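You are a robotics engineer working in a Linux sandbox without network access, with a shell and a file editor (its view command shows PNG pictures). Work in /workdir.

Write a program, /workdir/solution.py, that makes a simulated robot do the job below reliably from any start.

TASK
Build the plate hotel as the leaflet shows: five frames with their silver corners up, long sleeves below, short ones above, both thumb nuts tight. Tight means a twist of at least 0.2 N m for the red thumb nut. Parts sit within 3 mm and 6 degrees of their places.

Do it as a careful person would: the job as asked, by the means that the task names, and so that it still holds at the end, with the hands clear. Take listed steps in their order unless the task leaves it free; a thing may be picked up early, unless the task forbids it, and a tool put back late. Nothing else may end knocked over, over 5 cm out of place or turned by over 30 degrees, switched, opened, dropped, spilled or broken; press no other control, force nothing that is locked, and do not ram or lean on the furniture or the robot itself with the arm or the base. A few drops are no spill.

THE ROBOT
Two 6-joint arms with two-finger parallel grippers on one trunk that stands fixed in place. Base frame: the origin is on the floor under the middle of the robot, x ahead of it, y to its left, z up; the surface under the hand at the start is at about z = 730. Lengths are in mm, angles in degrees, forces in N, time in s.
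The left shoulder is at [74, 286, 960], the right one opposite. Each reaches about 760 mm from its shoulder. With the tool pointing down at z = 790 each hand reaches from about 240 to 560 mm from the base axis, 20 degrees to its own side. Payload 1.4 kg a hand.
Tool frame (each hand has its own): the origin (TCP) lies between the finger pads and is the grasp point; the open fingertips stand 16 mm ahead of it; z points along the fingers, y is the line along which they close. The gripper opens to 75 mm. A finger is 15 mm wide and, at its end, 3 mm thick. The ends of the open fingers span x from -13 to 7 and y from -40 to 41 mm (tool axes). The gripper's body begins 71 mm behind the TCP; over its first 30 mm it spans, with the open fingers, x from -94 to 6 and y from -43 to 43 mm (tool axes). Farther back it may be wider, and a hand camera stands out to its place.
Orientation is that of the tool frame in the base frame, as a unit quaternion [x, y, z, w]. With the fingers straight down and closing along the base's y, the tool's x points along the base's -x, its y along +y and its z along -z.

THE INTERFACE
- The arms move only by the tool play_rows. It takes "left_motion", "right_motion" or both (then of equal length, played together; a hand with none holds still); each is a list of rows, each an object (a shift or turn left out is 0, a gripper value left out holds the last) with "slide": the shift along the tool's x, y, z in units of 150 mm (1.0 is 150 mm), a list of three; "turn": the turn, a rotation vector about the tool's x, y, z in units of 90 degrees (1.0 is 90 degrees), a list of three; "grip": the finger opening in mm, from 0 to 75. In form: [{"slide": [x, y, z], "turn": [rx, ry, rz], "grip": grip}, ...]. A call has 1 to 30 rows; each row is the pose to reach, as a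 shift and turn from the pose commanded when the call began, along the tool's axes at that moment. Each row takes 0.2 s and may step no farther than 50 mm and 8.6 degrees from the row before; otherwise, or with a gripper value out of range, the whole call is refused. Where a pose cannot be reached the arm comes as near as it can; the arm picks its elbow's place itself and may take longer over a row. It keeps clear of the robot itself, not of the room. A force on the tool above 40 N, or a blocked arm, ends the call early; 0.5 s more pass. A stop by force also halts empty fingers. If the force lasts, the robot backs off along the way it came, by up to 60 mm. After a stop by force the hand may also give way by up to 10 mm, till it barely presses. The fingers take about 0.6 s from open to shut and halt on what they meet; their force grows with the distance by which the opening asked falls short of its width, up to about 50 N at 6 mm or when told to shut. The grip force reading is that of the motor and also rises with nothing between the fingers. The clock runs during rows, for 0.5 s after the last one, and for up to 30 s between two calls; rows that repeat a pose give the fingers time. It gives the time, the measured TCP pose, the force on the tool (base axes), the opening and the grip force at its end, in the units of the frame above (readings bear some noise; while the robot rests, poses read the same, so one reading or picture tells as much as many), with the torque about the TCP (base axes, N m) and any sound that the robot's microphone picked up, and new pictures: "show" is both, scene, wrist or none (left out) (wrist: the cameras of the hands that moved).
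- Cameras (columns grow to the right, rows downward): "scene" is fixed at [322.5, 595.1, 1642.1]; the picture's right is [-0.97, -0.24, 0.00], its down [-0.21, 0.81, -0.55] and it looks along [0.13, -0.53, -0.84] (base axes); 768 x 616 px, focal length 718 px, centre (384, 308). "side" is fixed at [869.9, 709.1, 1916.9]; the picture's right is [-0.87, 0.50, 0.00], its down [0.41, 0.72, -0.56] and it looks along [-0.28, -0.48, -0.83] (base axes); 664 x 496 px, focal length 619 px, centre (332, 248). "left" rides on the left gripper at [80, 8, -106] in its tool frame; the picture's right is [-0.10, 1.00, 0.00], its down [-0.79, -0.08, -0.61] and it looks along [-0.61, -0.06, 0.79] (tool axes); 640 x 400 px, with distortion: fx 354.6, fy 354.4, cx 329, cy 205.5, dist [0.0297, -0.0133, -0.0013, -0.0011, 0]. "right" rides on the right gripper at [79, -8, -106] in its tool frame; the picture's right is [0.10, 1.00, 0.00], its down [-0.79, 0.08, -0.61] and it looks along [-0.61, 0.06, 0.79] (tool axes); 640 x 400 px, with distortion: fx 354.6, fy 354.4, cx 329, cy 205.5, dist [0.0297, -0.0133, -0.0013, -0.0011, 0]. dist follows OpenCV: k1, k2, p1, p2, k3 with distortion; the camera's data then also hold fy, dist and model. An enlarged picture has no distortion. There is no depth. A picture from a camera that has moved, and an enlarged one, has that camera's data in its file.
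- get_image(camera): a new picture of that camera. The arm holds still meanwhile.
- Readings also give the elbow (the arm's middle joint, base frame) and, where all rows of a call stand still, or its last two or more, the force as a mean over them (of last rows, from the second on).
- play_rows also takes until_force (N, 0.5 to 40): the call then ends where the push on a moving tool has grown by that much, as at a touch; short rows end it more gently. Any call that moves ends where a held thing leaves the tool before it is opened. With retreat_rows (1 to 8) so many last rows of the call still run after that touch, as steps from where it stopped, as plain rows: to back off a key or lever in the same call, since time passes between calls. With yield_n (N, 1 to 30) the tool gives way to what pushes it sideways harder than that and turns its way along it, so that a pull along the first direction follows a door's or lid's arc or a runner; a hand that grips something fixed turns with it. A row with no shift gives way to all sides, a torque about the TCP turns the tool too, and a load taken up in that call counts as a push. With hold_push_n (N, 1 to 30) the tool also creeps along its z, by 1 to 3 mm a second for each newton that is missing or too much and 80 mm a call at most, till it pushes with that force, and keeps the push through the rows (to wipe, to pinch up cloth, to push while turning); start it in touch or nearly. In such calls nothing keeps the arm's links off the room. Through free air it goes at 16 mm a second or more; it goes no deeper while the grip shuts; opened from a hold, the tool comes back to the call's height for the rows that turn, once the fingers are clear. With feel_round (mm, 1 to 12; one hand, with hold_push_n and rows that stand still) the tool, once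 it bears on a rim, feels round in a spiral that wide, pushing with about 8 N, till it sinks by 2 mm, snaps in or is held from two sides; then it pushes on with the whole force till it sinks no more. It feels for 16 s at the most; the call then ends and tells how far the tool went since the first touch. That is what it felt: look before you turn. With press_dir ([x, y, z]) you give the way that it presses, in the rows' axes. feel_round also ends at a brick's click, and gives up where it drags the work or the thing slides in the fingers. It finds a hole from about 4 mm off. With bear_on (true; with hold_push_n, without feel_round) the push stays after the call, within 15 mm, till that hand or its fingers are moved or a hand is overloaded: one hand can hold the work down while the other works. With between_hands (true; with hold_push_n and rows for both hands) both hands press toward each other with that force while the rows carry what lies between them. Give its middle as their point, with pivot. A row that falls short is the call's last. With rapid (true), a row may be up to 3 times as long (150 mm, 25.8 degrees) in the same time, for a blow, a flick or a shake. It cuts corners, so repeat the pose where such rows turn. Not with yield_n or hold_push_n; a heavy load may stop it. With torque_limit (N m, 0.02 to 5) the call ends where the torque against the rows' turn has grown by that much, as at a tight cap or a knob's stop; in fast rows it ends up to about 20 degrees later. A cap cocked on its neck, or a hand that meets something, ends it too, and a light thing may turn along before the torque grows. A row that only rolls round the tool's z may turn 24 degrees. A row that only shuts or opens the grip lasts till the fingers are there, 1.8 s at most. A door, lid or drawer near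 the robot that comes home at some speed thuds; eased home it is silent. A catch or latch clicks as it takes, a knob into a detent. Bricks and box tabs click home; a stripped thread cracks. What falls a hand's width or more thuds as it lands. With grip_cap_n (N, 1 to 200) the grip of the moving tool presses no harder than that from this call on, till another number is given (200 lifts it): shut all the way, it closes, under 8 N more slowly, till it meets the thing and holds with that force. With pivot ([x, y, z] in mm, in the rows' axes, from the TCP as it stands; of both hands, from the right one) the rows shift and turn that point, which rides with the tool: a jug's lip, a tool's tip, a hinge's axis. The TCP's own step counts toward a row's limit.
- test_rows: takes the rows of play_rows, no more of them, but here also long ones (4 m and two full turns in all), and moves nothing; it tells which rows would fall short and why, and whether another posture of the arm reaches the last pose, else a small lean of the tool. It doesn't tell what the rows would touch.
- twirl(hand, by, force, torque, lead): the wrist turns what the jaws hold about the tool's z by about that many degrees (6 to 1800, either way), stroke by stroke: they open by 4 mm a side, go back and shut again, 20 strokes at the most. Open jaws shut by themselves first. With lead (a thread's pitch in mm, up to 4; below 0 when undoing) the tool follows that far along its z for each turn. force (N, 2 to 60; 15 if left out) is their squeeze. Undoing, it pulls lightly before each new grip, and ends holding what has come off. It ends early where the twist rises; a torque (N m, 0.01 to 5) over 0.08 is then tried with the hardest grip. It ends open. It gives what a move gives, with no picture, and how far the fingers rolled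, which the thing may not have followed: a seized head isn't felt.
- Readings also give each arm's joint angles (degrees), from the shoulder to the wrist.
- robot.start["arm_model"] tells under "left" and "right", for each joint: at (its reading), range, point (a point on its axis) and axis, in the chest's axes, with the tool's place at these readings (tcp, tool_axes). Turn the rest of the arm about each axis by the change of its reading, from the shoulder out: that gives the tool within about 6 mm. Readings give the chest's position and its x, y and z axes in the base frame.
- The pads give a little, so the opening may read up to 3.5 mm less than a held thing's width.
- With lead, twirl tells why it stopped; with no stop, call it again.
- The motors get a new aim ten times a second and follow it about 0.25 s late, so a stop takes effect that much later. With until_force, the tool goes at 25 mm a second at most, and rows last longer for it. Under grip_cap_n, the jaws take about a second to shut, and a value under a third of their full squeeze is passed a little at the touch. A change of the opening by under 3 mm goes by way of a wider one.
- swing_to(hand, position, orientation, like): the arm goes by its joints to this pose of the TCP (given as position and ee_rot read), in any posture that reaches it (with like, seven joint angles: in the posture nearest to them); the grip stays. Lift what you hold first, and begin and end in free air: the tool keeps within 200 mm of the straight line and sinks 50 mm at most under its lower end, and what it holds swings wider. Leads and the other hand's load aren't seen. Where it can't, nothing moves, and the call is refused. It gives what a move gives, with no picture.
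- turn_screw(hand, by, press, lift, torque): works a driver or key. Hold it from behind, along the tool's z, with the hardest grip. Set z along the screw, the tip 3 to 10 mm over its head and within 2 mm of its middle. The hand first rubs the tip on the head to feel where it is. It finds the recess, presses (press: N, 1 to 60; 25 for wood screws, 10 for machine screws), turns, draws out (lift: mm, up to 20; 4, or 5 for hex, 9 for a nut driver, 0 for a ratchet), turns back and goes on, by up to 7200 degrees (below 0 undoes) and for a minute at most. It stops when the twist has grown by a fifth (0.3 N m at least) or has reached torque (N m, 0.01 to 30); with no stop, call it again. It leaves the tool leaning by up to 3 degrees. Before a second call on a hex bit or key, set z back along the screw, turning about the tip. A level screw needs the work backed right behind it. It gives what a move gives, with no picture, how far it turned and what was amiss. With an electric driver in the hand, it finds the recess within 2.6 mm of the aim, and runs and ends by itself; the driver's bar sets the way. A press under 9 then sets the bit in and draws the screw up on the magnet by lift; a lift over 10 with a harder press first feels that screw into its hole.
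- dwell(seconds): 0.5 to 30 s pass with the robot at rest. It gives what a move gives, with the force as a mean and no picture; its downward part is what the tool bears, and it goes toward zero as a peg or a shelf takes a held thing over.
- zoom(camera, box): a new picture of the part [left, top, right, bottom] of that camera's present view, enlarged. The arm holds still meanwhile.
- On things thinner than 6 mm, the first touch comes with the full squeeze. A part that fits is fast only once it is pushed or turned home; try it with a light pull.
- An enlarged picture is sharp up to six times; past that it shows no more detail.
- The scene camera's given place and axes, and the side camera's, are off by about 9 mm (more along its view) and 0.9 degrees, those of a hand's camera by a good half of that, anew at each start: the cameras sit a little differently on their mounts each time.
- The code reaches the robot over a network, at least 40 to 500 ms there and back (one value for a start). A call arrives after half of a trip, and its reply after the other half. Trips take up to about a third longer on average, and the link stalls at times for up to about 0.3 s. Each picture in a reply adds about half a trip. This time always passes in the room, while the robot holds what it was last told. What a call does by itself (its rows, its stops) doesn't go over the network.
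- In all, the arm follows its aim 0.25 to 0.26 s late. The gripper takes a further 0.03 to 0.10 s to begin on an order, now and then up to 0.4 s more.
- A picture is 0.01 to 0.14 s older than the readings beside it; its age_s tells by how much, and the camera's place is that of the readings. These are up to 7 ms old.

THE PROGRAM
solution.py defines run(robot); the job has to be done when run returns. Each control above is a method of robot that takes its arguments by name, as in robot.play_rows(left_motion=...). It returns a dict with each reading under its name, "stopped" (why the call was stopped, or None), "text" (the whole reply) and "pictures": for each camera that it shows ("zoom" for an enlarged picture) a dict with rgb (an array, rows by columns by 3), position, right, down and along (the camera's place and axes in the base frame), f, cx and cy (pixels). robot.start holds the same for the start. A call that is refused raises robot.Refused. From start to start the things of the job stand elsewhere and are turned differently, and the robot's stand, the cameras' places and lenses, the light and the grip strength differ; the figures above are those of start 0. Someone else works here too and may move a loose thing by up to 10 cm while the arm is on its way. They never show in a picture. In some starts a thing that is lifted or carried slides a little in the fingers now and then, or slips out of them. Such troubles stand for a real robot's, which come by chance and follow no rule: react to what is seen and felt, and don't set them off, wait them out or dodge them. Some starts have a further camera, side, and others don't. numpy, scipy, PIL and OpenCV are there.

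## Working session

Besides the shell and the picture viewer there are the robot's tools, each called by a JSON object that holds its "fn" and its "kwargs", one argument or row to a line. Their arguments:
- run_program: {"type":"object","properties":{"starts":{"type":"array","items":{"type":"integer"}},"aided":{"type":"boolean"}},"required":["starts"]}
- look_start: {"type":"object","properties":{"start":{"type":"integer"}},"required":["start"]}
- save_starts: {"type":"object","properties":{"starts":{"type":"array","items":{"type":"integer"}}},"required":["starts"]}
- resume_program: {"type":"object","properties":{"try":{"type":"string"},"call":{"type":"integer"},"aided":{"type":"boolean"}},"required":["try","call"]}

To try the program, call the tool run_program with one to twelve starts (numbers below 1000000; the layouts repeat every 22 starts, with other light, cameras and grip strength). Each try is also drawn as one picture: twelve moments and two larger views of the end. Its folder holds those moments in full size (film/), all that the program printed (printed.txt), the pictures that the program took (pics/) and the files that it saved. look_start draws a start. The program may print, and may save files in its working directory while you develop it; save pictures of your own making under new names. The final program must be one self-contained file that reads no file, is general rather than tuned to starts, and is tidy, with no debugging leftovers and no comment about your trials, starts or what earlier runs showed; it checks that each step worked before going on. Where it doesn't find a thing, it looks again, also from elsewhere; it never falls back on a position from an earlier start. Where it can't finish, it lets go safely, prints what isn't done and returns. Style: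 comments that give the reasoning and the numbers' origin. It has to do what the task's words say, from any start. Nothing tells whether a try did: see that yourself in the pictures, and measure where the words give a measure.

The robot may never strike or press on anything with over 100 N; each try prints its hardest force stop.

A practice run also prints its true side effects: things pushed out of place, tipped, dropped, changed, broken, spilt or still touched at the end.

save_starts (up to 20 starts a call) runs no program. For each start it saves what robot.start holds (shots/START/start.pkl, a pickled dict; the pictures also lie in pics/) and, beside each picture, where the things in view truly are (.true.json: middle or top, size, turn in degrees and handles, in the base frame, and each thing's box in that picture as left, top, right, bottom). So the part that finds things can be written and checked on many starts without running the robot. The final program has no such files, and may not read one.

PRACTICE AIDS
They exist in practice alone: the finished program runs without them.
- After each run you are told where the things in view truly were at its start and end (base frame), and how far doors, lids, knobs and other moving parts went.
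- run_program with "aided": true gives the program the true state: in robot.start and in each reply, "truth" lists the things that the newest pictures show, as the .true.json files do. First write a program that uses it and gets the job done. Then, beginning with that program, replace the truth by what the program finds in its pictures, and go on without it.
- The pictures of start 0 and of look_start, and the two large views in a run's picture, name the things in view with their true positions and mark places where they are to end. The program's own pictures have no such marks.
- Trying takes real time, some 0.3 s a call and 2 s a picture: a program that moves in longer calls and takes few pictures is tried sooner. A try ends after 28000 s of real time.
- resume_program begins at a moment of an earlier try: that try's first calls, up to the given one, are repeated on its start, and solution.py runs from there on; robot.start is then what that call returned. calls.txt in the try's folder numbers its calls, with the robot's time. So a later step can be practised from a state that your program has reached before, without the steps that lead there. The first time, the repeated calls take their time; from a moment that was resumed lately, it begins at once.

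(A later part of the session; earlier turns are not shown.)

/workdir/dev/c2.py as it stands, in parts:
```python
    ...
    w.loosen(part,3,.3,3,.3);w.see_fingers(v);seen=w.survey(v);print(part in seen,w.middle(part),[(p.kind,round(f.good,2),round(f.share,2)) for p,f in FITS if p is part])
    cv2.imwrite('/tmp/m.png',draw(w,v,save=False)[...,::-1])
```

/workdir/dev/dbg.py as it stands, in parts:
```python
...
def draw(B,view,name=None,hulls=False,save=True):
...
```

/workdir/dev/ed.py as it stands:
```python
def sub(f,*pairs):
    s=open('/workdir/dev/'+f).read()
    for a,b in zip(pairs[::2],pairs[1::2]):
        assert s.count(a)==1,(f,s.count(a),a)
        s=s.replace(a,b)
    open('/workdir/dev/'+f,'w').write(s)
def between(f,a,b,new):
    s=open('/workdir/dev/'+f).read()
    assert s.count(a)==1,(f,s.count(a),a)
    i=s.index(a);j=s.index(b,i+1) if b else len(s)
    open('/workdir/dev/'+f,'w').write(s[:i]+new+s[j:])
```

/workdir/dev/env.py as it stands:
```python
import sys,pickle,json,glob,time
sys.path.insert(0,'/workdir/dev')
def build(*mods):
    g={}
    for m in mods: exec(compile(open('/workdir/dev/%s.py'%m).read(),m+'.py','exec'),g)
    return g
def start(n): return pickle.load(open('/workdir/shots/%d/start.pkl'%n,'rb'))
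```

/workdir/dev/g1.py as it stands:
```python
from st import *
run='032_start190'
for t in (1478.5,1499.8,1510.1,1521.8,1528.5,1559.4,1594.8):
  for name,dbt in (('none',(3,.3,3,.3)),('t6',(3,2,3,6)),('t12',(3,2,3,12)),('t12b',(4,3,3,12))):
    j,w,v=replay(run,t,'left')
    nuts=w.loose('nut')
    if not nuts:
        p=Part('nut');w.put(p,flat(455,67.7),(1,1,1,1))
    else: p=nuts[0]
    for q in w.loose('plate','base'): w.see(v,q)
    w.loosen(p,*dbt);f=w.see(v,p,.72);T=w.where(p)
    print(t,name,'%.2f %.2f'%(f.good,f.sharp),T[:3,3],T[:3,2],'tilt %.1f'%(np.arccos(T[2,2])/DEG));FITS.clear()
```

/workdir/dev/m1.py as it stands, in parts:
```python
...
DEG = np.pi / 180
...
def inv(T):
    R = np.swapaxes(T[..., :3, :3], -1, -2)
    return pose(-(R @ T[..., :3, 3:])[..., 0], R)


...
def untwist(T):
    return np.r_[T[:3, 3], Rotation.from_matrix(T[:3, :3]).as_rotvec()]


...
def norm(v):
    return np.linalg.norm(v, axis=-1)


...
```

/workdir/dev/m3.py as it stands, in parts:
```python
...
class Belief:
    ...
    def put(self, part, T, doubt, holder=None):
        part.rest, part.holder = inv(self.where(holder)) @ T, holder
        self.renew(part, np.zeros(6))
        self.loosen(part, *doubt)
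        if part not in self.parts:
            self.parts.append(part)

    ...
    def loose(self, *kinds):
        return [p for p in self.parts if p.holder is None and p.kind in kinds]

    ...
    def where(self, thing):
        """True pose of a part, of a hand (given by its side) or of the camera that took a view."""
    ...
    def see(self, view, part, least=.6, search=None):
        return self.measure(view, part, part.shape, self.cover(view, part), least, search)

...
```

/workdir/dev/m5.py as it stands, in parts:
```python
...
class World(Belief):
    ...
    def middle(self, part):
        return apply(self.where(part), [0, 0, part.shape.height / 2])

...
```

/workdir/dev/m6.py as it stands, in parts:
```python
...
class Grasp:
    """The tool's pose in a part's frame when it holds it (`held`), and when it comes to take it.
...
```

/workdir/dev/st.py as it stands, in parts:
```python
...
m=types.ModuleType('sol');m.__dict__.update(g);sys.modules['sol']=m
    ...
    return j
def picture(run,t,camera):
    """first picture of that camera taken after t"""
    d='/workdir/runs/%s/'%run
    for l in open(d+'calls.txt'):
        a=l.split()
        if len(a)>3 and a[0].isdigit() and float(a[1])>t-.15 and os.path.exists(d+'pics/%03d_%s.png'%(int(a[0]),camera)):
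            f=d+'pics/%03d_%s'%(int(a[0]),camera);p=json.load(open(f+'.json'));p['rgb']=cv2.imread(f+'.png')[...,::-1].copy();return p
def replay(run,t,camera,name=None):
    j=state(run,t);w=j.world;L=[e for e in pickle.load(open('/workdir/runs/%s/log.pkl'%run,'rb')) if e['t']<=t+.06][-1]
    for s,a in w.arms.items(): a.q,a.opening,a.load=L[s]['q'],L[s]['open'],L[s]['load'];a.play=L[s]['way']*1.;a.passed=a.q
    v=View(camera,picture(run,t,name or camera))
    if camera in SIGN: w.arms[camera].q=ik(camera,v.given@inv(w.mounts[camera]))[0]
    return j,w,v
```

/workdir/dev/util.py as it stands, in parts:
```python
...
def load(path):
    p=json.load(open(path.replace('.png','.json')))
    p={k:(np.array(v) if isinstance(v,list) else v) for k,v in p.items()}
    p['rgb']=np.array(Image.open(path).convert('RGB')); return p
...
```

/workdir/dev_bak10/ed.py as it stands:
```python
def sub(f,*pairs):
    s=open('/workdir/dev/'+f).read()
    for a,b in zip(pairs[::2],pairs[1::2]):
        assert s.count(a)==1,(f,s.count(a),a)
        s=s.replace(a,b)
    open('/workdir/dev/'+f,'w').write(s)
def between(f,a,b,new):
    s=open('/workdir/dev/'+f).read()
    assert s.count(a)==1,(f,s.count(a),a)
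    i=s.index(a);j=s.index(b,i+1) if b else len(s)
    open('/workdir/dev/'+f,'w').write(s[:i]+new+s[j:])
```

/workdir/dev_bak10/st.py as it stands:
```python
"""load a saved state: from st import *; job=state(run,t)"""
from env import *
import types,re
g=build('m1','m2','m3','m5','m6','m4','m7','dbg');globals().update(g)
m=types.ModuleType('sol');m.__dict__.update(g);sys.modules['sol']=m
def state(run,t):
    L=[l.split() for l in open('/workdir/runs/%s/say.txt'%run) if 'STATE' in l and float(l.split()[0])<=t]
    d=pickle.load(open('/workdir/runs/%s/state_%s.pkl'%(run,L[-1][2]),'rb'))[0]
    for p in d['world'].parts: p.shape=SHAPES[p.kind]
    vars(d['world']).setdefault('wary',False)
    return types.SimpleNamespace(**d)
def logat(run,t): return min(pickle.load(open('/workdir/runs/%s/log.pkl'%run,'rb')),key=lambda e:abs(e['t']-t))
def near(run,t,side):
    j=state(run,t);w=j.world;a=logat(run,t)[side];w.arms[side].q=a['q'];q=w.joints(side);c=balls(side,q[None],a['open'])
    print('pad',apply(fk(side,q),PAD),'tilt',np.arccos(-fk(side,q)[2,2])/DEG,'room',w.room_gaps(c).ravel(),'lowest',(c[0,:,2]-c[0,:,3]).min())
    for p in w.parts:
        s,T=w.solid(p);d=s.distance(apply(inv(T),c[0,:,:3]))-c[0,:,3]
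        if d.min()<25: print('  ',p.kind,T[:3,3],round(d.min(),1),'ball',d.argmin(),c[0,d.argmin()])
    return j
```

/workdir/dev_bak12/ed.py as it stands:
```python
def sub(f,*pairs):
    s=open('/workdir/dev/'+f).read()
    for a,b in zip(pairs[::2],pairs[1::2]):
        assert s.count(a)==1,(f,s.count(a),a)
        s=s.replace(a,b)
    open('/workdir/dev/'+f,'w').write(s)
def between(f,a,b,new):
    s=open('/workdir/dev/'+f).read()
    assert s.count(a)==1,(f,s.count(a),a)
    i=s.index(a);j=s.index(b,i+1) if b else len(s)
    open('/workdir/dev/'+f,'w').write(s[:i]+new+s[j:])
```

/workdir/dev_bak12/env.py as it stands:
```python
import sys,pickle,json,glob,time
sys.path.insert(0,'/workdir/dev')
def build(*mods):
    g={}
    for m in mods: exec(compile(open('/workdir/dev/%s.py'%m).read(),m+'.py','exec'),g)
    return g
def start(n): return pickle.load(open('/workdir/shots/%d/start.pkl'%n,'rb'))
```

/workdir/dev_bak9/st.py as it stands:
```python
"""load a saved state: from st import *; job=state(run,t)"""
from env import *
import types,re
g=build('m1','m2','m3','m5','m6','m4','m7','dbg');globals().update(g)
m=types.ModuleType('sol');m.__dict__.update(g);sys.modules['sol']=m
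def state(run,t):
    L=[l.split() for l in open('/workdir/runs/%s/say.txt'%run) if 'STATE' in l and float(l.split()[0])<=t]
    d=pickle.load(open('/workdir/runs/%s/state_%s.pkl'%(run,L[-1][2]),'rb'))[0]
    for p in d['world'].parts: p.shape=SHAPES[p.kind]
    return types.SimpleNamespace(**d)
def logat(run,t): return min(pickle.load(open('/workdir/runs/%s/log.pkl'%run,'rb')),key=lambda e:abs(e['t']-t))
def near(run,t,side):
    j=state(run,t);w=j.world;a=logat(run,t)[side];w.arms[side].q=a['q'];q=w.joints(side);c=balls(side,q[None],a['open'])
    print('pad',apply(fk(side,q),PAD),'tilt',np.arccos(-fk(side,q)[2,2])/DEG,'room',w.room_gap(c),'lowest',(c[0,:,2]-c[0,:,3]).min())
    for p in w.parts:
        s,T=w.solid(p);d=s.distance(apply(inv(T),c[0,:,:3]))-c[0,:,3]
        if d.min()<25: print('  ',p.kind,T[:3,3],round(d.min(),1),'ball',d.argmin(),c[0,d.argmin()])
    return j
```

```bash
cd /workdir/runs/032_start190; ls pics/*.png | wc -l; ls pics/*.png | sort -t/ -k2 -n | awk '{printf "%s ",$1}' | sed 's/pics\///g' | tail -c 900
```

```text
220
eft.png 579_scene.png 584_right.png 591_right.png 595_right.png 596_left.png 597_zoom.png 610_scene.png 613_right.png 791_left.png 792_scene.png 797_left.png 804_left.png 812_left.png 814_scene.png 817_left.png 822_scene.png 825_left.png 826_scene.png 827_side.png 828_scene.png 831_left.png 836_scene.png 839_left.png 840_scene.png 841_side.png 844_right.png 845_scene.png 846_side.png 848_left.png 849_scene.png 854_left.png 859_scene.png 862_left.png 863_scene.png 864_side.png 867_right.png 868_scene.png 869_side.png 871_left.png 872_scene.png 873_side.png 875_right.png 876_scene.png 881_left.png 886_scene.png 889_left.png 890_scene.png 891_side.png 894_right.png 895_scene.png 896_side.png 898_left.png 899_scene.png 900_side.png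 902_right.png 903_scene.png 904_side.png 906_left.png 907_scene.png 908_side.png 910_right.png 911_scene.png 912_side.png 914_left.png 915_scene.png 920_left.png 
```

```bash
cd /workdir/dev; python3 - <<'EOF'
from ed import *
between('st.py','def picture(run,t,camera):','def replay(','''def picture(run,t,camera):
    """first picture of that camera taken after t; only the first and last ones of a run are kept"""
    d='/workdir/runs/%s/'%run
    calls=[float(l.split()[1]) for l in open(d+'calls.txt') if l.split()[-1] in('get_image','zoom')]
    files=sorted((f for f in glob.glob(d+'pics/*.png') if not os.path.basename(f).startswith('000')),key=lambda f:int(os.path.basename(f).split('_')[0]))
    n=[int(os.path.basename(f).split('_')[0]) for f in files];k=int(np.diff(n).argmax())+1 if len(files)<len(calls) else len(files)
    pairs=list(zip(calls[:k],files[:k]))+(list(zip(calls[k-len(files):],files[k:])) if k<len(files) else [])
    for c,f in pairs:
        if t-.15<c<t+6 and f.endswith(camera+'.png'):
            p=json.load(open(f[:-4]+'.json'));p['rgb']=cv2.imread(f)[...,::-1].copy();return p
''')
EOF
grep -c "^def replay" st.py; OMP_NUM_THREADS=1 python3 g1.py
```

```text
1
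1478.5 none 0.85 0.77 [453.58  68.   729.53] [ 0.01 -0.02  1.  ] tilt 1.2
1478.5 t6 0.74 0.70 [452.15  67.98 730.48] [ 0.01 -0.    1.  ] tilt 0.6
1478.5 t12 0.74 0.70 [452.23  67.95 730.48] [0. 0. 1.] tilt 0.3
1478.5 t12b 0.74 0.70 [451.39  67.97 731.  ] [0.01 0.01 1.  ] tilt 0.8
1499.8 none 0.43 0.33 [455.   67.7 730. ] [0. 0. 1.] tilt 0.0
1499.8 t6 0.74 0.57 [452.23  68.24 732.17] [0.31 0.03 0.95] tilt 18.3
1499.8 t12 0.85 0.59 [452.72  68.18 732.15] [0.35 0.03 0.94] tilt 20.5
1499.8 t12b 0.84 0.57 [451.23  68.26 733.02] [0.35 0.03 0.94] tilt 20.4
1510.1 none 0.00 0.00 [455.   67.7 730. ] [0. 0. 1.] tilt 0.0
1510.1 t6 0.68 0.55 [455.   67.7 730. ] [0. 0. 1.] tilt 0.0
1510.1 t12 0.83 0.55 [453.03  68.13 732.69] [0.36 0.03 0.93] tilt 21.1
1510.1 t12b 0.79 0.61 [450.96  67.82 733.67] [0.35 0.03 0.93] tilt 20.9
1521.8 none 0.60 0.45 [455.45  67.18 729.98] [0. 0. 1.] tilt 0.1
1521.8 t6 0.90 0.68 [453.18  67.53 730.2 ] [0.2  0.08 0.98] tilt 12.4
1521.8 t12 0.88 0.65 [453.13  66.85 729.85] [0.31 0.05 0.95] tilt 18.3
1521.8 t12b 0.87 0.63 [452.66  67.2  730.38] [0.31 0.05 0.95] tilt 18.5
1528.5 none 0.47 0.38 [455.   67.7 730. ] [0. 0. 1.] tilt 0.0
1528.5 t6 0.69 0.56 [455.   67.7 730. ] [0. 0. 1.] tilt 0.0
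1528.5 t12 0.84 0.57 [452.64  67.96 731.83] [0.35 0.03 0.94] tilt 20.6
1528.5 t12b 0.84 0.57 [450.87  68.02 732.86] [0.35 0.03 0.94] tilt 20.7
1559.4 none 0.42 0.34 [455.   67.7 730. ] [0. 0. 1.] tilt 0.0
1559.4 t6 0.63 0.60 [455.   67.7 730. ] [0. 0. 1.] tilt 0.0
1559.4 t12 0.82 0.59 [452.91  68.33 732.73] [0.36 0.03 0.93] tilt 20.9
1559.4 t12b 0.73 0.57 [451.13  68.   733.54] [0.35 0.03 0.94] tilt 20.3
1594.8 none 0.43 0.35 [455.   67.7 730. ] [0. 0. 1.] tilt 0.0
1594.8 t6 0.74 0.57 [452.16  67.91 732.27] [0.32 0.03 0.95] tilt 18.6
1594.8 t12 0.85 0.59 [452.94  67.83 732.07] [0.35 0.03 0.94] tilt 20.6
1594.8 t12b 0.84 0.57 [451.36  67.92 733.01] [0.35 0.03 0.94] tilt 20.7
```

```bash
cd /workdir/dev; cat > g2.py <<'EOF'
from st import *
run='032_start190'
ims=[]
for t,kind,G in ((1488.9,'nut',Grasp((0,0,13),0,38,27.2,'thread')),(77.6,'frame',Grasp((75.5,0,11),-90,45,47,'thread'))):
  for dbt in ((1.2,1.2,2,2),(3.6,3.6,6,6),(3,3,6,12),(5,5,3,5),(7.5,7.5,4.5,6)):
    j,w,v=replay(run,t,'left')
    p=min(w.loose(kind),key=lambda p:norm(w.middle(p)-w.where('left')[:3,3]))
    w.put(p,w.where('left')@inv(G.held),dbt,'left');T0=w.where(p)
    f=w.see(v,p,.6);T=w.where(p)
    print(t,dbt,'%.2f %.2f'%(f.good,f.sharp),untwist(inv(T0)@T)/[1,1,1,DEG,DEG,DEG]);im=draw(w,v,save=False)
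    if dbt[3]==12: ims.append(im)
cv2.imwrite('/tmp/m.png',np.vstack(ims)[...,::-1])
EOF
rm -f /tmp/m.png; OMP_NUM_THREADS=1 python3 g2.py
```

```text
Traceback (most recent call last):
  File "/workdir/dev/g2.py", line 7, in <module>
    p=min(w.loose(kind),key=lambda p:norm(w.middle(p)-w.where('left')[:3,3]))
ValueError: min() iterable argument is empty
```

View /tmp/m.png

```text
The path /tmp/m.png does not exist. Please provide a valid path.
```

```bash
cd /workdir/dev; sed -i 's/(1488.9,/(1488.86,/; s/(77.6,/(77.56,/' g2.py; rm -f /tmp/m.png; OMP_NUM_THREADS=1 python3 g2.py
```

```text
1488.86 (1.2, 1.2, 2, 2) 0.39 0.38 [-0.15  0.06 -0.15  0.01  0.03 -0.  ]
1488.86 (3.6, 3.6, 6, 6) 0.42 0.40 [-0.15  0.06 -0.15  0.01  0.03 -0.  ]
1488.86 (3, 3, 6, 12) 0.42 0.40 [-0.15  0.06 -0.15  0.01  0.03 -0.  ]
1488.86 (5, 5, 3, 5) 0.42 0.40 [-0.15  0.06 -0.15  0.01  0.03 -0.  ]
1488.86 (7.5, 7.5, 4.5, 6) 0.63 0.61 [-16.9   -1.18   9.78  -3.45   1.04  -0.04]
77.56 (1.2, 1.2, 2, 2) 0.77 0.75 [ 1.04 -0.17  0.7   2.69 -0.39  1.14]
77.56 (3.6, 3.6, 6, 6) 0.73 0.71 [ 4.29 -0.06  0.75  2.75 -0.27  0.75]
77.56 (3, 3, 6, 12) 0.75 0.73 [ 1.66 -0.06  0.76  2.71 -0.5   1.81]
77.56 (5, 5, 3, 5) 0.74 0.70 [ 0.33 -0.65  0.67  2.68 -0.58  2.22]
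77.56 (7.5, 7.5, 4.5, 6) 0.49 0.47 [-0.22  0.36 -0.26  0.08  0.12  0.06]
```

View /tmp/m.png

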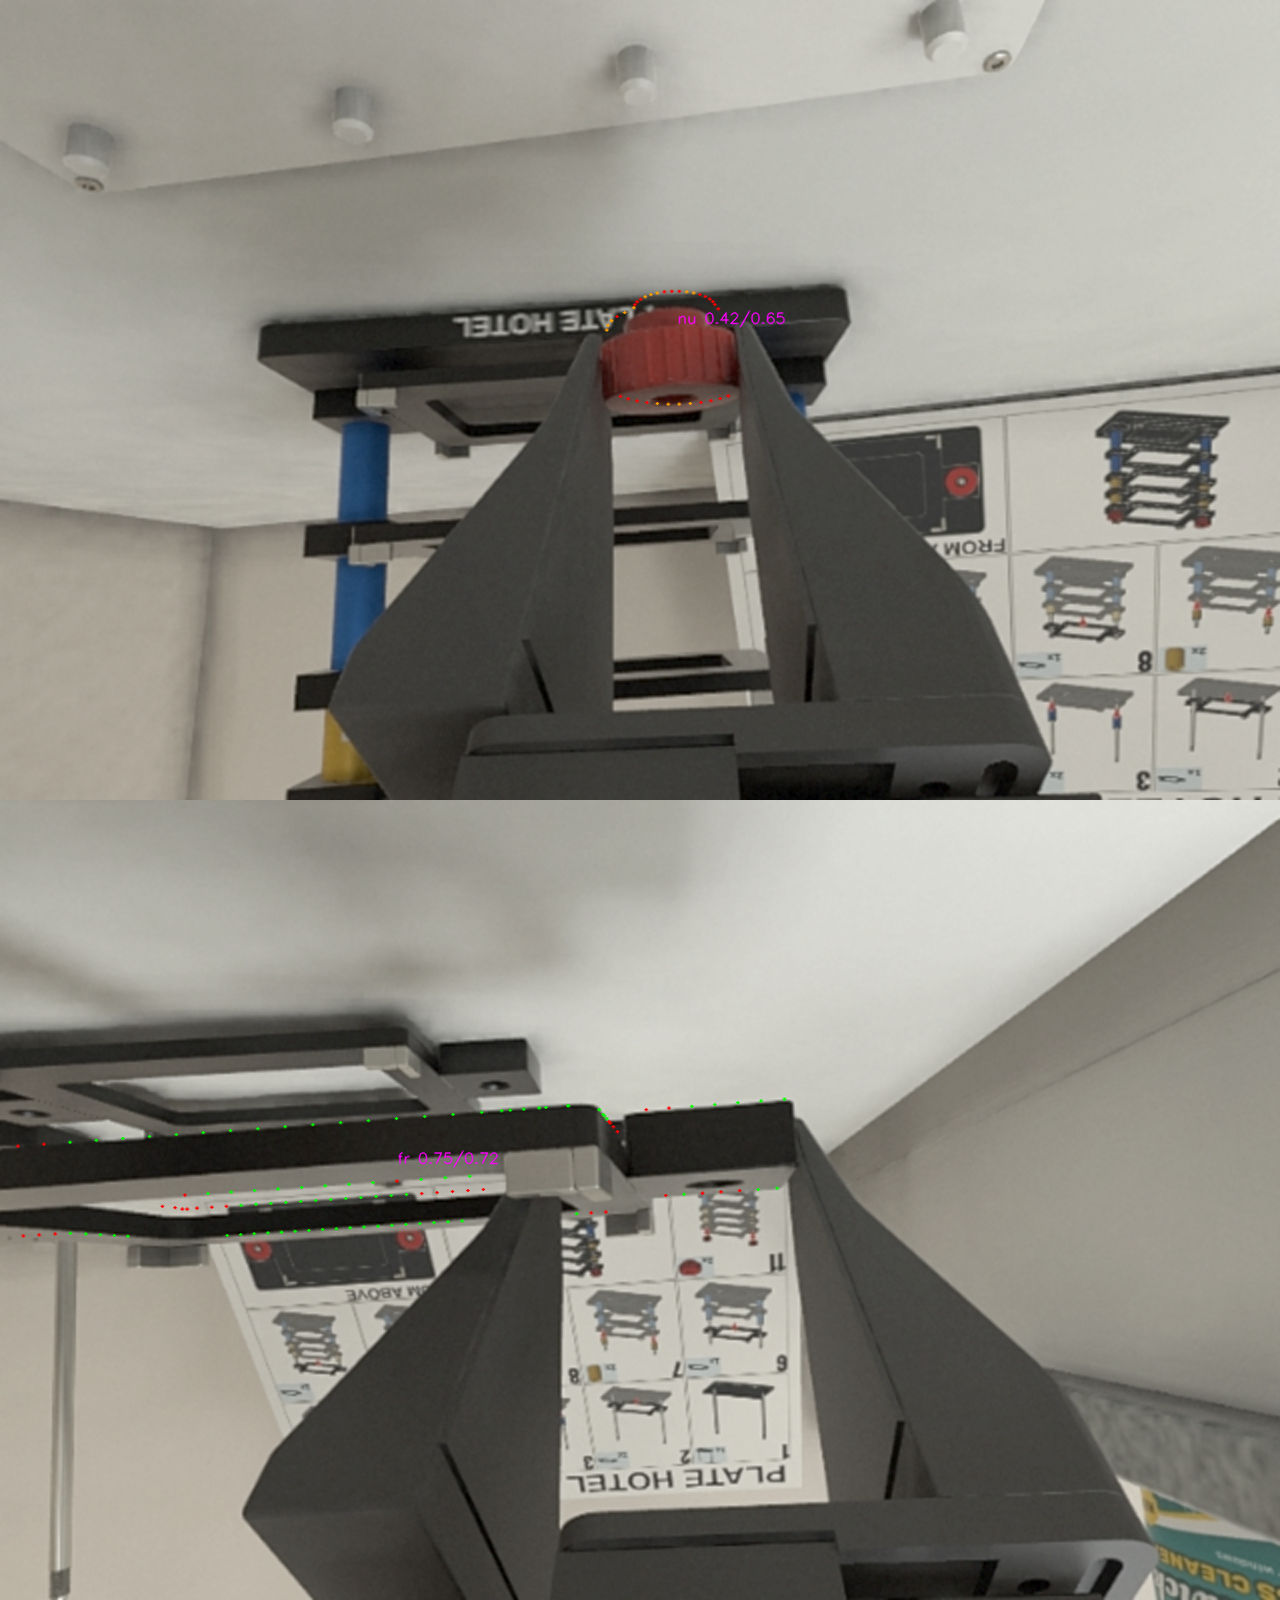

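```bash
cd /workdir; awk '$1+0>=1375 && $1+0<=1450' runs/032_start181/say.txt | cut -c1-230 | head -50; grep -h "TEXT" runs/032_start*/say.txt | cut -c9-200 | sed 's/[0-9.-]\+//g' | sort | uniq -c | sort -rn | head; grep -c . runs/032_start*/printed.txt | head -0; grep -h "CRASH\|swing refused" runs/032_start*/say.txt | head
```

```text
1382.7   pad off [ 0.44  0.88 -2.24] room 24.88
1388.3   turned 203.36 59.13 26.2 16.4 [-2.46 -1.68] [-1.56  0.38 -2.41] twist 0.05 0.03 
1391.0   turned 203.36 29.13 26.2 16.4 [-2.24 -1.63] [-1.32 -0.51 -2.56] twist 0.08 0.03 
1393.6   turned 203.36 -0.87 26.2 16.6 [-1.85 -1.02] [-0.51 -0.49 -2.11] twist 0.19 0.03 
1398.1   pad off [-1.32  0.89 -2.44] room 102.86
1401.9   turned 203.08 34.13 25.9 35.7 [ 0.17 -1.36] [-2.02 -0.71 -2.65] twist 0.25 0.03 
1403.8   turned 203.08 24.13 25.9 36.6 [ 0.08 -0.87] [-1.76 -0.57 -2.16] twist 0.41 0.03 
1406.1   TEXT w 1 (row 1: the arm can't take that pose from this posture; short by 0.0 mm and 4.0 degrees) | right joints allow a turn about the tool's z of: [110.0, -120.0] | chest position: [0.0, 0.0, 960.0] | chest ax
1408.3 held up [ 0.15 -3.33  6.76 -8.27  0.98  1.58]
1408.3 MISHAP the right arm is held up
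1408.3 STATE 631 14 False
1415.8 STATE 635 14 True
1415.8     pic 160 scene  
1415.8 screw right 89.12 -30.88 203.05 46.0
1421.8     pic 161 right  fi0.98/1.00
1427.4     pic 162 left confirm nu!0.52/1.00 nu0.76/1.00
1427.4   found at 202.8 203.05 True
1433.2     pic 163 right nut 
1448.5   pad off [ 1.44  0.41 -2.34] room 25.39
     10  TEXT  [[, , ], [, , ], [, , ]] | heard: thud
      3  TEXT w  (row : the arm can't take that pose from this posture; short by  mm and  degrees) | right joints allow a turn about the tool's z of: [, ] | chest position: [, 
      1  TEXT w  (row : the arm can't take that pose from this posture; short by  mm and  degrees) | right_position: [, , ] | right_ee_rot: [, , , ] | righ
      1  TEXT w  (row : the arm can't take that pose from this posture; short by  mm and  degrees) | right_position: [, , ] | right_ee_rot: [, , , ] | rig
      1  TEXT , ], [, , ], [, , ]] | heard: thud | stopped in row  (right hand): the held thing left the tool; the commanded pose is now the measured one
      1  TEXT  [[, , ], [, , ], [, , ]] | heard: thud | stopped in row  (left hand): the held thing left the tool; the commanded pose is now the measured one
```

```bash
cd /workdir; grep -H "short by" runs/032_start*/say.txt | cut -c1-220; cd dev; cat c5.py; OMP_NUM_THREADS=1 python3 c5.py 032_start181 1392 1416 right | cut -c1-250; awk '$1+0>=1433 && $1+0<=1520' ../runs/032_start181/say.txt | cut -c1-200 | head -30
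```

```text
runs/032_start181/say.txt: 692.9   TEXT w 1 (row 1: the arm can't take that pose from this posture; short by 0.0 mm and 5.0 degrees) | right joints allow a turn about the tool's z of: [90.0, -150.0] | chest position: [0.
runs/032_start181/say.txt: 873.5   TEXT w 1 (row 1: the arm can't take that pose from this posture; short by 0.0 mm and 5.0 degrees) | right joints allow a turn about the tool's z of: [90.0, -150.0] | chest position: [0.
runs/032_start181/say.txt:1406.1   TEXT w 1 (row 1: the arm can't take that pose from this posture; short by 0.0 mm and 4.0 degrees) | right joints allow a turn about the tool's z of: [110.0, -120.0] | chest position: [0
runs/032_start188/say.txt: 846.4   TEXT w 1 (row 1: the arm can't take that pose from this posture; short by 0.0 mm and 5.0 degrees) | right_position: [479.8, -118.2, 1035.9] | right_ee_rot: [-0.48, 0.774, 0.197, 0.362] 
runs/032_start194/say.txt: 677.5   TEXT w 1 (row 1: the arm can't take that pose from this posture; short by 0.0 mm and 4.0 degrees) | right_position: [374.8, -111.2, 1017.6] | right_ee_rot: [-0.451, 0.805, 0.211, 0.323]
from st import *
run=sys.argv[1]
L=pickle.load(open('/workdir/runs/%s/log.pkl'%run,'rb'))
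for e in L:
    if float(sys.argv[2])<e['t']<float(sys.argv[3]):
        a=e[sys.argv[4]];print('%.1f'%e['t'],'q',a['q']/DEG,'cmd',a['cmd']/DEG,'tcp',fk(sys.argv[4],a['q'])[:3,3],'cmdtcp',fk(sys.argv[4],a['cmd'])[:3,3],'F',a['F'],e['stopped'] or '')
1393.6 q [33.78 30.91 -9.73 33.57 26.17 25.09] cmd [ 34.14  32.13 -10.71  34.39  27.42  26.91] tcp [512.9 -65.2 941.9] cmdtcp [513.41 -63.83 936.96] F [-0.8, -2.0, 0.6] 
1395.0 q [33.9  30.95 -9.78 33.62 26.68 26.52] cmd [ 34.14  32.13 -10.71  34.39  27.42  26.91] tcp [513.  -64.5 942.1] cmdtcp [513.41 -63.83 936.96] F [-1.8, -2.5, -0.9] 
1398.1 q [ 24.05  27.31  -3.13  26.04 -11.57 -13.31] cmd [ 23.82  28.69  -4.57  27.11 -12.06 -14.16] tcp [515.6 -71.  937.9] cmdtcp [518.01 -71.31 933.24] F [-3.6, -0.8, -1.5] 
1399.9 q [ 24.02  27.36  -3.27  26.18 -11.65 -13.54] cmd [ 23.82  28.69  -4.57  27.11 -12.06 -14.16] tcp [515.8 -71.1 938.1] cmdtcp [518.01 -71.31 933.24] F [-3.4, -0.4, -0.3] 
1401.9 q [26.2  26.3  -1.49 24.17 -3.92 -5.99] cmd [26.84 25.   -0.92 23.19 -2.16 -4.27] tcp [514.  -69.  938.3] cmdtcp [514.35 -66.68 947.77] F [3.2, 0.0, 1.2] 
1403.8 q [28.46 26.2  -1.44 24.08  4.79  2.48] cmd [29.07 24.9  -2.8  22.99  6.63  4.24] tcp [513.3 -67.9 939.2] cmdtcp [521.37 -61.83 962.21] F [1.8, -2.7, -6.5] 
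1406.1 q [28.46 26.39 -1.73 24.47  5.03  2.67] cmd [29.07 24.9  -2.8  22.99  6.63  4.24] tcp [513.4 -68.5 938.6] cmdtcp [521.37 -61.83 962.21] F [-0.3, 0.1, -0.5] 
1408.3 q [ 23.93  30.66 -10.41  34.53 -12.44 -15.17] cmd [ 23.82  28.69  -4.56  27.1  -12.06 -14.16] tcp [514.8 -71.2 938.9] cmdtcp [518.01 -71.31 933.18] F [-3.6, -2.1, -1.1] 
1412.0 q [ 23.98  30.54 -10.2   34.43 -12.42 -15.13] cmd [ 23.96  30.63 -10.36  34.5  -12.43 -15.15] tcp [514.2 -71.1 938.8] cmdtcp [514.6 -71.1 938.9] F [-1.0, 0.4, -0.7] 
1415.8 q [-6.25 -6.25  0.38 81.31  0.2  -4.89] cmd [-6.63 -6.69  0.6  82.22  0.68 -4.35] tcp [ 305.  -331.2 1063.6] cmdtcp [ 299.38 -333.17 1064.1 ] F [1.9, -0.1, 1.6] 
1433.2     pic 163 right nut 
1448.5   pad off [ 1.44  0.41 -2.34] room 25.39
1454.1   turned 202.8 59.12 26.7 18.3 [-3.14 -2.87] [-2.52 -0.29 -3.58] twist 0.19 0.04 
1457.7   pad off [-1.4  -1.52 -3.25] room 103.2
1461.4   turned 202.71 34.12 26.0 35.4 [-0.23 -0.33] [-1.61 -1.06 -3.51] twist 0.5 0.04 
1464.7   pad off [-0.52  1.22 -3.46] room 103.22
1468.4   turned 202.68 34.12 26.1 35.6 [ 1.59 -0.62] [ 0.31 -0.98 -3.36] twist 0.54 0.04 
1476.9     pic 164 left confirm nu0.80/0.69
1476.9   found at 202.41 202.0 True
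1476.9 STATE 665 14 True
1476.9     pic 165 scene  
1476.9 station 0 [524.15  41.8 ] 88.49 32.04 best 32.04 stay 32.04 []
1476.9 take nut left [363.78 -71.38 729.24] cost 7.8 tilt 33.0 width 27.2 pitch 0 thread 45.2
1489.0     pic 166 left  fi0.97/1.00
1489.0   way up nut 0.64 0.69
1494.1    trim [-2.13 -0.76 -0.05] [ 0.05  0.09 -0.31]
1495.5    trim [-0.76  0.16 -0.91] [ 0.29 -0.34 -0.39]
1496.9   shut 26.1 50.0
1501.1     pic 167 left  nu1.00/0.62 |nut [ 3.29  8.02  1.19 -0.51]
1512.8     pic 168 left  nu1.00/0.62
1512.8     pic 169 left rod rod1.00/1.00
1512.8     pic 170 right obs nu1.00/0.46
1512.8     pic 171 right zoom nu0.88/0.61 rod!0.00/1.00
```

```bash
cd /workdir/dev; export OMP_NUM_THREADS=1; for a in "032_start181 686 699" "032_start181 867 880" "032_start188 840 852" "032_start194 671 684"; do set -- $a; echo $a; python3 c5.py $1 $2 $3 right | cut -c1-220; awk -v a=$2 -v b=$3 '$1+0>=a && $1+0<=b' ../runs/$1/say.txt | cut -c1-150; done; grep -H "short by" ../runs/0[23]*/say.txt | cut -c1-170 | wc -l;  grep -H "short by" ../runs/03[01]*/say.txt | cut -c1-200
```

```text
032_start181 686 699
688.4 q [ 33.93  38.34 -23.3   46.88  25.17  28.51] cmd [ 34.02  39.12 -23.2   46.81  24.3   29.3 ] tcp [513.6 -57.2 937.3] cmdtcp [511.79 -53.96 929.38] F [-0.3, -0.2, -0.4] 
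691.0 q [ 33.51  36.69 -10.88  33.08  24.46  29.15] cmd [ 33.2   34.7  -11.    30.83  23.77  30.16] tcp [514.8 -58.1 898.6] cmdtcp [524.43 -52.1  919.95] F [3.8, 1.8, -0.3] 
692.9 q [ 33.54  36.75 -10.97  33.29  24.55  28.96] cmd [ 33.2   34.7  -11.    30.83  23.77  30.16] tcp [514.4 -58.5 898.4] cmdtcp [524.43 -52.1  919.95] F [1.4, 1.0, -0.2] 
695.3 q [ 33.64  42.45 -37.01  59.14  24.71  28.82] cmd [ 33.19  37.46 -26.42  50.16  23.8   30.16] tcp [515.4 -57.4 963.5] cmdtcp [514.63 -58.68 957.2 ] F [-4.1, -2.9, -0.9] 
698.9 q [ 33.63  42.48 -37.09  59.18  24.7   28.81] cmd [ 33.19  37.46 -26.42  50.16  23.8   30.16] tcp [515.5 -57.4 963.6] cmdtcp [514.63 -58.68 957.2 ] F [-3.6, -2.7, -1.2] 
 688.4    sank [ -0.12   0.34 -18.15  -0.95   0.25 -24.55] [ 0.09  1.73  0.76  1.69 -0.84  0.23]
 688.4    sank [ -0.12   0.34 -18.15  -0.95   0.25 -24.55] [ 0.09  1.73  0.76  1.69 -0.84  0.23]
 688.4    sank [ -0.12   0.34 -18.15  -0.95   0.25 -24.55] [ 0.09  1.73  0.76  1.69 -0.84  0.23]
 688.4   sunk [ -0.12   0.34 -18.15  -0.95   0.25 -24.55] [ 0.09  1.73  0.76  1.69 -0.84  0.23]
 691.0   down to 154.5 seat 154.0 158.22 [-0.04  0.53 -0.43  0.64 -0.   -0.22]
 692.9   TEXT w 1 (row 1: the arm can't take that pose from this posture; short by 0.0 mm and 5.0 degrees) | right joints allow a turn about the tool'
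 698.9     pic 117 left confirm fr0.91/0.94
 698.9   found at 154.59 154.0 True
 698.9 STATE 345 10 True
 698.9     pic 118 scene  
 698.9 station 0 [524.45  41.28] 88.42 32.1 best 32.1 stay 32.1 []
 698.9 take short right [ 436.52 -181.61  729.69] cost 2.03 tilt 38.0 width 18.0 pitch 0 thread 36.0
032_start181 867 880
869.3 q [ 34.46  34.07 -15.26  38.96  26.48  28.03] cmd [ 34.68  34.68 -14.75  38.58  25.51  28.88] tcp [512.2 -57.2 939.4] cmdtcp [509.39 -52.91 930.92] F [0.8, -0.1, 0.1] 
871.5 q [34.46 32.2  -8.68 31.32 26.32 27.71] cmd [34.68 29.85 -8.2  28.08 25.52 27.78] tcp [512.9 -56.4 928.4] cmdtcp [519.76 -46.55 951.47] F [3.5, 2.2, -1.9] 
873.5 q [34.36 32.37 -8.85 31.66 26.45 27.66] cmd [34.68 29.85 -8.2  28.08 25.52 27.78] tcp [513.  -57.9 927.5] cmdtcp [519.76 -46.55 951.47] F [0.5, -0.1, 0.3] 
875.6 q [ 34.59  35.15 -26.69  49.79  26.54  27.77] cmd [ 34.68  30.24 -16.28  39.88  25.52  27.78] tcp [513.5 -55.3 981.5] cmdtcp [510.76 -52.79 976.12] F [-3.6, -3.1, -1.6] 
877.9 q [ 34.61  35.1  -26.62  49.75  26.52  27.67] cmd [ 34.68  30.24 -16.28  39.88  25.52  27.78] tcp [513.3 -55.2 981.5] cmdtcp [510.76 -52.79 976.12] F [-4.1, -3.6, -1.8] 
 869.3    sank [ -1.31   1.02 -11.    -1.26   0.97 -15.33] [ 0.22  1.56  1.2   1.62 -0.99  0.22]
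 869.3    sank [ -1.31   1.02 -11.    -1.26   0.97 -15.33] [ 0.22  1.56  1.2   1.62 -0.99  0.22]
 869.3    sank [ -1.31   1.02 -11.    -1.26   0.97 -15.33] [ 0.22  1.56  1.2   1.62 -0.99  0.22]
 869.3   sunk [ -1.31   1.02 -11.    -1.26   0.97 -15.33] [ 0.22  1.56  1.2   1.62 -0.99  0.22]
 871.5   down to 190.5 seat 190.0 192.65 [ 0.    0.13  0.18 -0.11 -0.   -0.  ]
 873.5   TEXT w 1 (row 1: the arm can't take that pose from this posture; short by 0.0 mm and 5.0 degrees) | right joints allow a turn about the tool'
 877.9     pic 149 left confirm fr0.93/0.97
 877.9   found at 190.71 190.0 True
 877.9 STATE 442 13 True
 877.9     pic 150 scene  
 877.9 station 0 [523.82  41.44] 88.67 31.44 best 31.44 stay 31.44 []
 877.9 take nut right [ 530.5  -336.09  729.45] cost 3.39 tilt 38.0 width 27.2 pitch 0 thread 45.2
032_start188 840 852
840.3 q [ 15.07  14.27  -5.13  42.19 -32.12 -36.94] cmd [ 15.33  15.49  -6.25  41.41 -32.93 -37.44] tcp [ 479.5 -118.6 1035.5] cmdtcp [ 485.43 -112.88 1035.74] F [-2.3, -0.9, -1.0] 
842.9 q [ 15.09  14.33  -5.25  42.24 -32.11 -36.92] cmd [ 15.33  15.49  -6.25  41.41 -32.93 -37.44] tcp [ 479.7 -118.4 1035.7] cmdtcp [ 485.43 -112.88 1035.74] F [-3.3, -1.0, -1.8] 
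844.8 q [ 15.1   14.36  -5.3   42.26 -32.1  -36.91] cmd [ 15.33  15.49  -6.25  41.41 -32.93 -37.44] tcp [ 479.8 -118.3 1035.8] cmdtcp [ 485.43 -112.88 1035.74] F [-2.7, -1.2, -2.0] 
846.4 q [ 15.06  14.38  -5.33  42.27 -32.27 -36.96] cmd [ 15.33  15.49  -6.25  41.41 -32.93 -37.44] tcp [ 479.8 -118.2 1035.9] cmdtcp [ 485.43 -112.88 1035.74] F [-2.3, 0.0, -0.7] 
848.2 q [ 15.06  14.34  -5.26  42.17 -32.3  -37.02] cmd [ 15.33  15.49  -6.25  41.41 -32.93 -37.44] tcp [ 479.9 -118.1 1036. ] cmdtcp [ 485.43 -112.88 1035.74] F [-3.2, -0.7, -1.2] 
850.4 q [ 15.88  33.94 -25.35  51.63 -38.98 -51.85] cmd [ 16.1   35.11 -26.23  52.38 -39.82 -52.56] tcp [526.3 -86.5 992.9] cmdtcp [525.57 -82.6  988.1 ] F [-4.9, -1.3, -1.0] 
 840.3    sank [ 1.02 -0.01 -1.75  0.31  0.04 -6.77] [ 0.01  2.61 -0.04  0.06 -0.03 -0.04]
 842.9    sank [ -1.54   0.04 -15.95  -1.4    0.15 -22.  ] [0.1  1.69 0.86 1.7  0.65 0.48]
 842.9    sank [ -1.54   0.04 -15.95  -1.4    0.15 -22.  ] [0.1  1.69 0.86 1.7  0.65 0.48]
 842.9    sank [ -1.54   0.04 -15.95  -1.4    0.15 -22.  ] [0.1  1.69 0.86 1.7  0.65 0.48]
 842.9   sunk [ -1.54   0.04 -15.95  -1.4    0.15 -22.  ] [0.1  1.69 0.86 1.7  0.65 0.48]
 844.8   down to 190.5 seat 190.0 192.25 [ 0.04  0.2  -0.21  0.24 -0.02  0.  ]
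 846.4   TEXT w 1 (row 1: the arm can't take that pose from this posture; short by 0.0 mm and 5.0 degrees) | right_position: [479.8, -118.2, 1035.9] |
 850.4     pic 166 right confirm fr0.67/0.96
 850.4   found at 191.62 190.0 True
 850.4 STATE 524 13 True
 850.4     pic 167 scene  ba!0.42/0.36
 850.4 station 0 [560.59  -2.82] 91.03 47.56 best 47.56 stay 47.56 []
 850.4 take nut right [ 362.16 -212.79  730.37] cost 2.91 tilt 38.0 width 27.2 pitch 0 thread 45.2
032_start194 671 684
673.5 q [ 21.66  -4.35  17.72  39.08 -27.56 -27.22] cmd [ 21.92  -3.73  18.04  38.09 -28.3  -27.59] tcp [ 374.6 -111.4 1018.2] cmdtcp [ 375.61 -107.3  1014.95] F [-1.0, -0.9, 0.6] 
676.0 q [ 21.66  -4.28  17.77  38.96 -27.56 -27.22] cmd [ 21.92  -3.73  18.04  38.09 -28.3  -27.59] tcp [ 374.9 -111.3 1017.7] cmdtcp [ 375.61 -107.3  1014.95] F [-1.0, -0.1, 0.4] 
677.5 q [ 21.63  -4.25  17.76  38.99 -27.71 -27.32] cmd [ 21.92  -3.73  18.04  38.09 -28.3  -27.59] tcp [ 374.8 -111.2 1017.6] cmdtcp [ 375.61 -107.3  1014.95] F [-0.3, -0.4, 0.6] 
679.6 q [ 21.63  -4.25  17.79  38.96 -27.71 -27.32] cmd [ 21.92  -3.73  18.04  38.09 -28.3  -27.59] tcp [ 374.8 -111.2 1017.5] cmdtcp [ 375.61 -107.3  1014.95] F [-0.3, -0.6, 0.4] 
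682.0 q [ 17.28  26.59  -5.86  52.46 -43.14 -64.01] cmd [ 17.12  27.75  -6.94  53.09 -44.02 -64.28] tcp [449.7 -89.8 947. ] cmdtcp [451.4  -88.27 944.89] F [-4.0, 0.7, -0.9] 
 673.5    sank [  0.1   -1.08 -13.35  -1.34  -0.92 -17.54] [-0.06  1.18  0.71  0.67 -0.09  0.13]
 673.5    sank [  0.1   -1.08 -13.35  -1.34  -0.92 -17.54] [-0.06  1.18  0.71  0.67 -0.09  0.13]
 673.5    sank [  0.1   -1.08 -13.35  -1.34  -0.92 -17.54] [-0.06  1.18  0.71  0.67 -0.09  0.13]
 673.5   sunk [  0.1   -1.08 -13.35  -1.34  -0.92 -17.54] [-0.06  1.18  0.71  0.67 -0.09  0.13]
 676.0   down to 154.5 seat 154.0 155.59 [ 0.    0.04  0.2  -0.13 -0.    0.3 ]
 677.5   TEXT w 1 (row 1: the arm can't take that pose from this posture; short by 0.0 mm and 4.0 degrees) | right_position: [374.8, -111.2, 1017.6] |
 682.0     pic 127 right confirm fr0.90/0.93 |base [ 2.11 -7.6   0.09 -0.72]
 682.0   found at 154.74 154.0 True
 682.0 STATE 413 10 True
 682.0     pic 128 scene  
 682.0 station 0 [466.71  22.18] 86.27 7.47 best 7.47 stay 7.47 []
 682.0 take short left [317.65 164.02 730.16] cost 4.15 tilt 38.0 width 18.0 pitch 0 thread 36.0
29
../runs/030_start73/say.txt:1304.5   TEXT w 1 (row 1: the arm can't take that pose from this posture; short by 0.0 mm and 3.0 degrees) | right joints allow a turn about the tool's z of: [130.0, -110.0
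../runs/030_start85/say.txt:  69.9   TEXT he arm can: row 1 (row 1: the arm would meet the other arm; short by 12.0 mm and 2.0 degrees) | right_position: [660.5, -42.4, 810.7] | right_ee_rot: [-0.153,
../runs/030_start85/say.txt:  72.8   TEXT he arm can: row 1 (row 1: the arm would meet the other arm; short by 10.0 mm and 2.0 degrees) | right_position: [660.6, -42.6, 810.6] | right_ee_rot: [-0.153,
../runs/030_start85/say.txt:  75.8   TEXT he arm can: row 1 (row 1: the arm would meet the other arm; short by 10.0 mm and 2.0 degrees) | right_position: [660.6, -42.6, 810.6] | right_ee_rot: [-0.153,
../runs/030_start85/say.txt:  78.8   TEXT he arm can: row 1 (row 1: the arm would meet the other arm; short by 9.0 mm and 2.0 degrees) | right_position: [660.6, -42.6, 810.6] | right_ee_rot: [-0.153, 
../runs/030_start85/say.txt:  82.1   TEXT he arm can: row 1 (row 1: the arm would meet the other arm; short by 9.0 mm and 2.0 degrees) | right_position: [660.5, -42.6, 810.6] | right_ee_rot: [-0.153, 
../runs/030_start85/say.txt:  85.1   TEXT he arm can: row 1 (row 1: the arm would meet the other arm; short by 7.0 mm and 1.0 degrees) | right_position: [660.5, -42.6, 810.6] | right_ee_rot: [-0.153, 
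../runs/030_start85/say.txt:  88.1   TEXT he arm can: row 1 (row 1: the arm would meet the other arm; short by 4.0 mm and 1.0 degrees) | right_position: [660.5, -42.6, 810.6] | right_ee_rot: [-0.153, 
```

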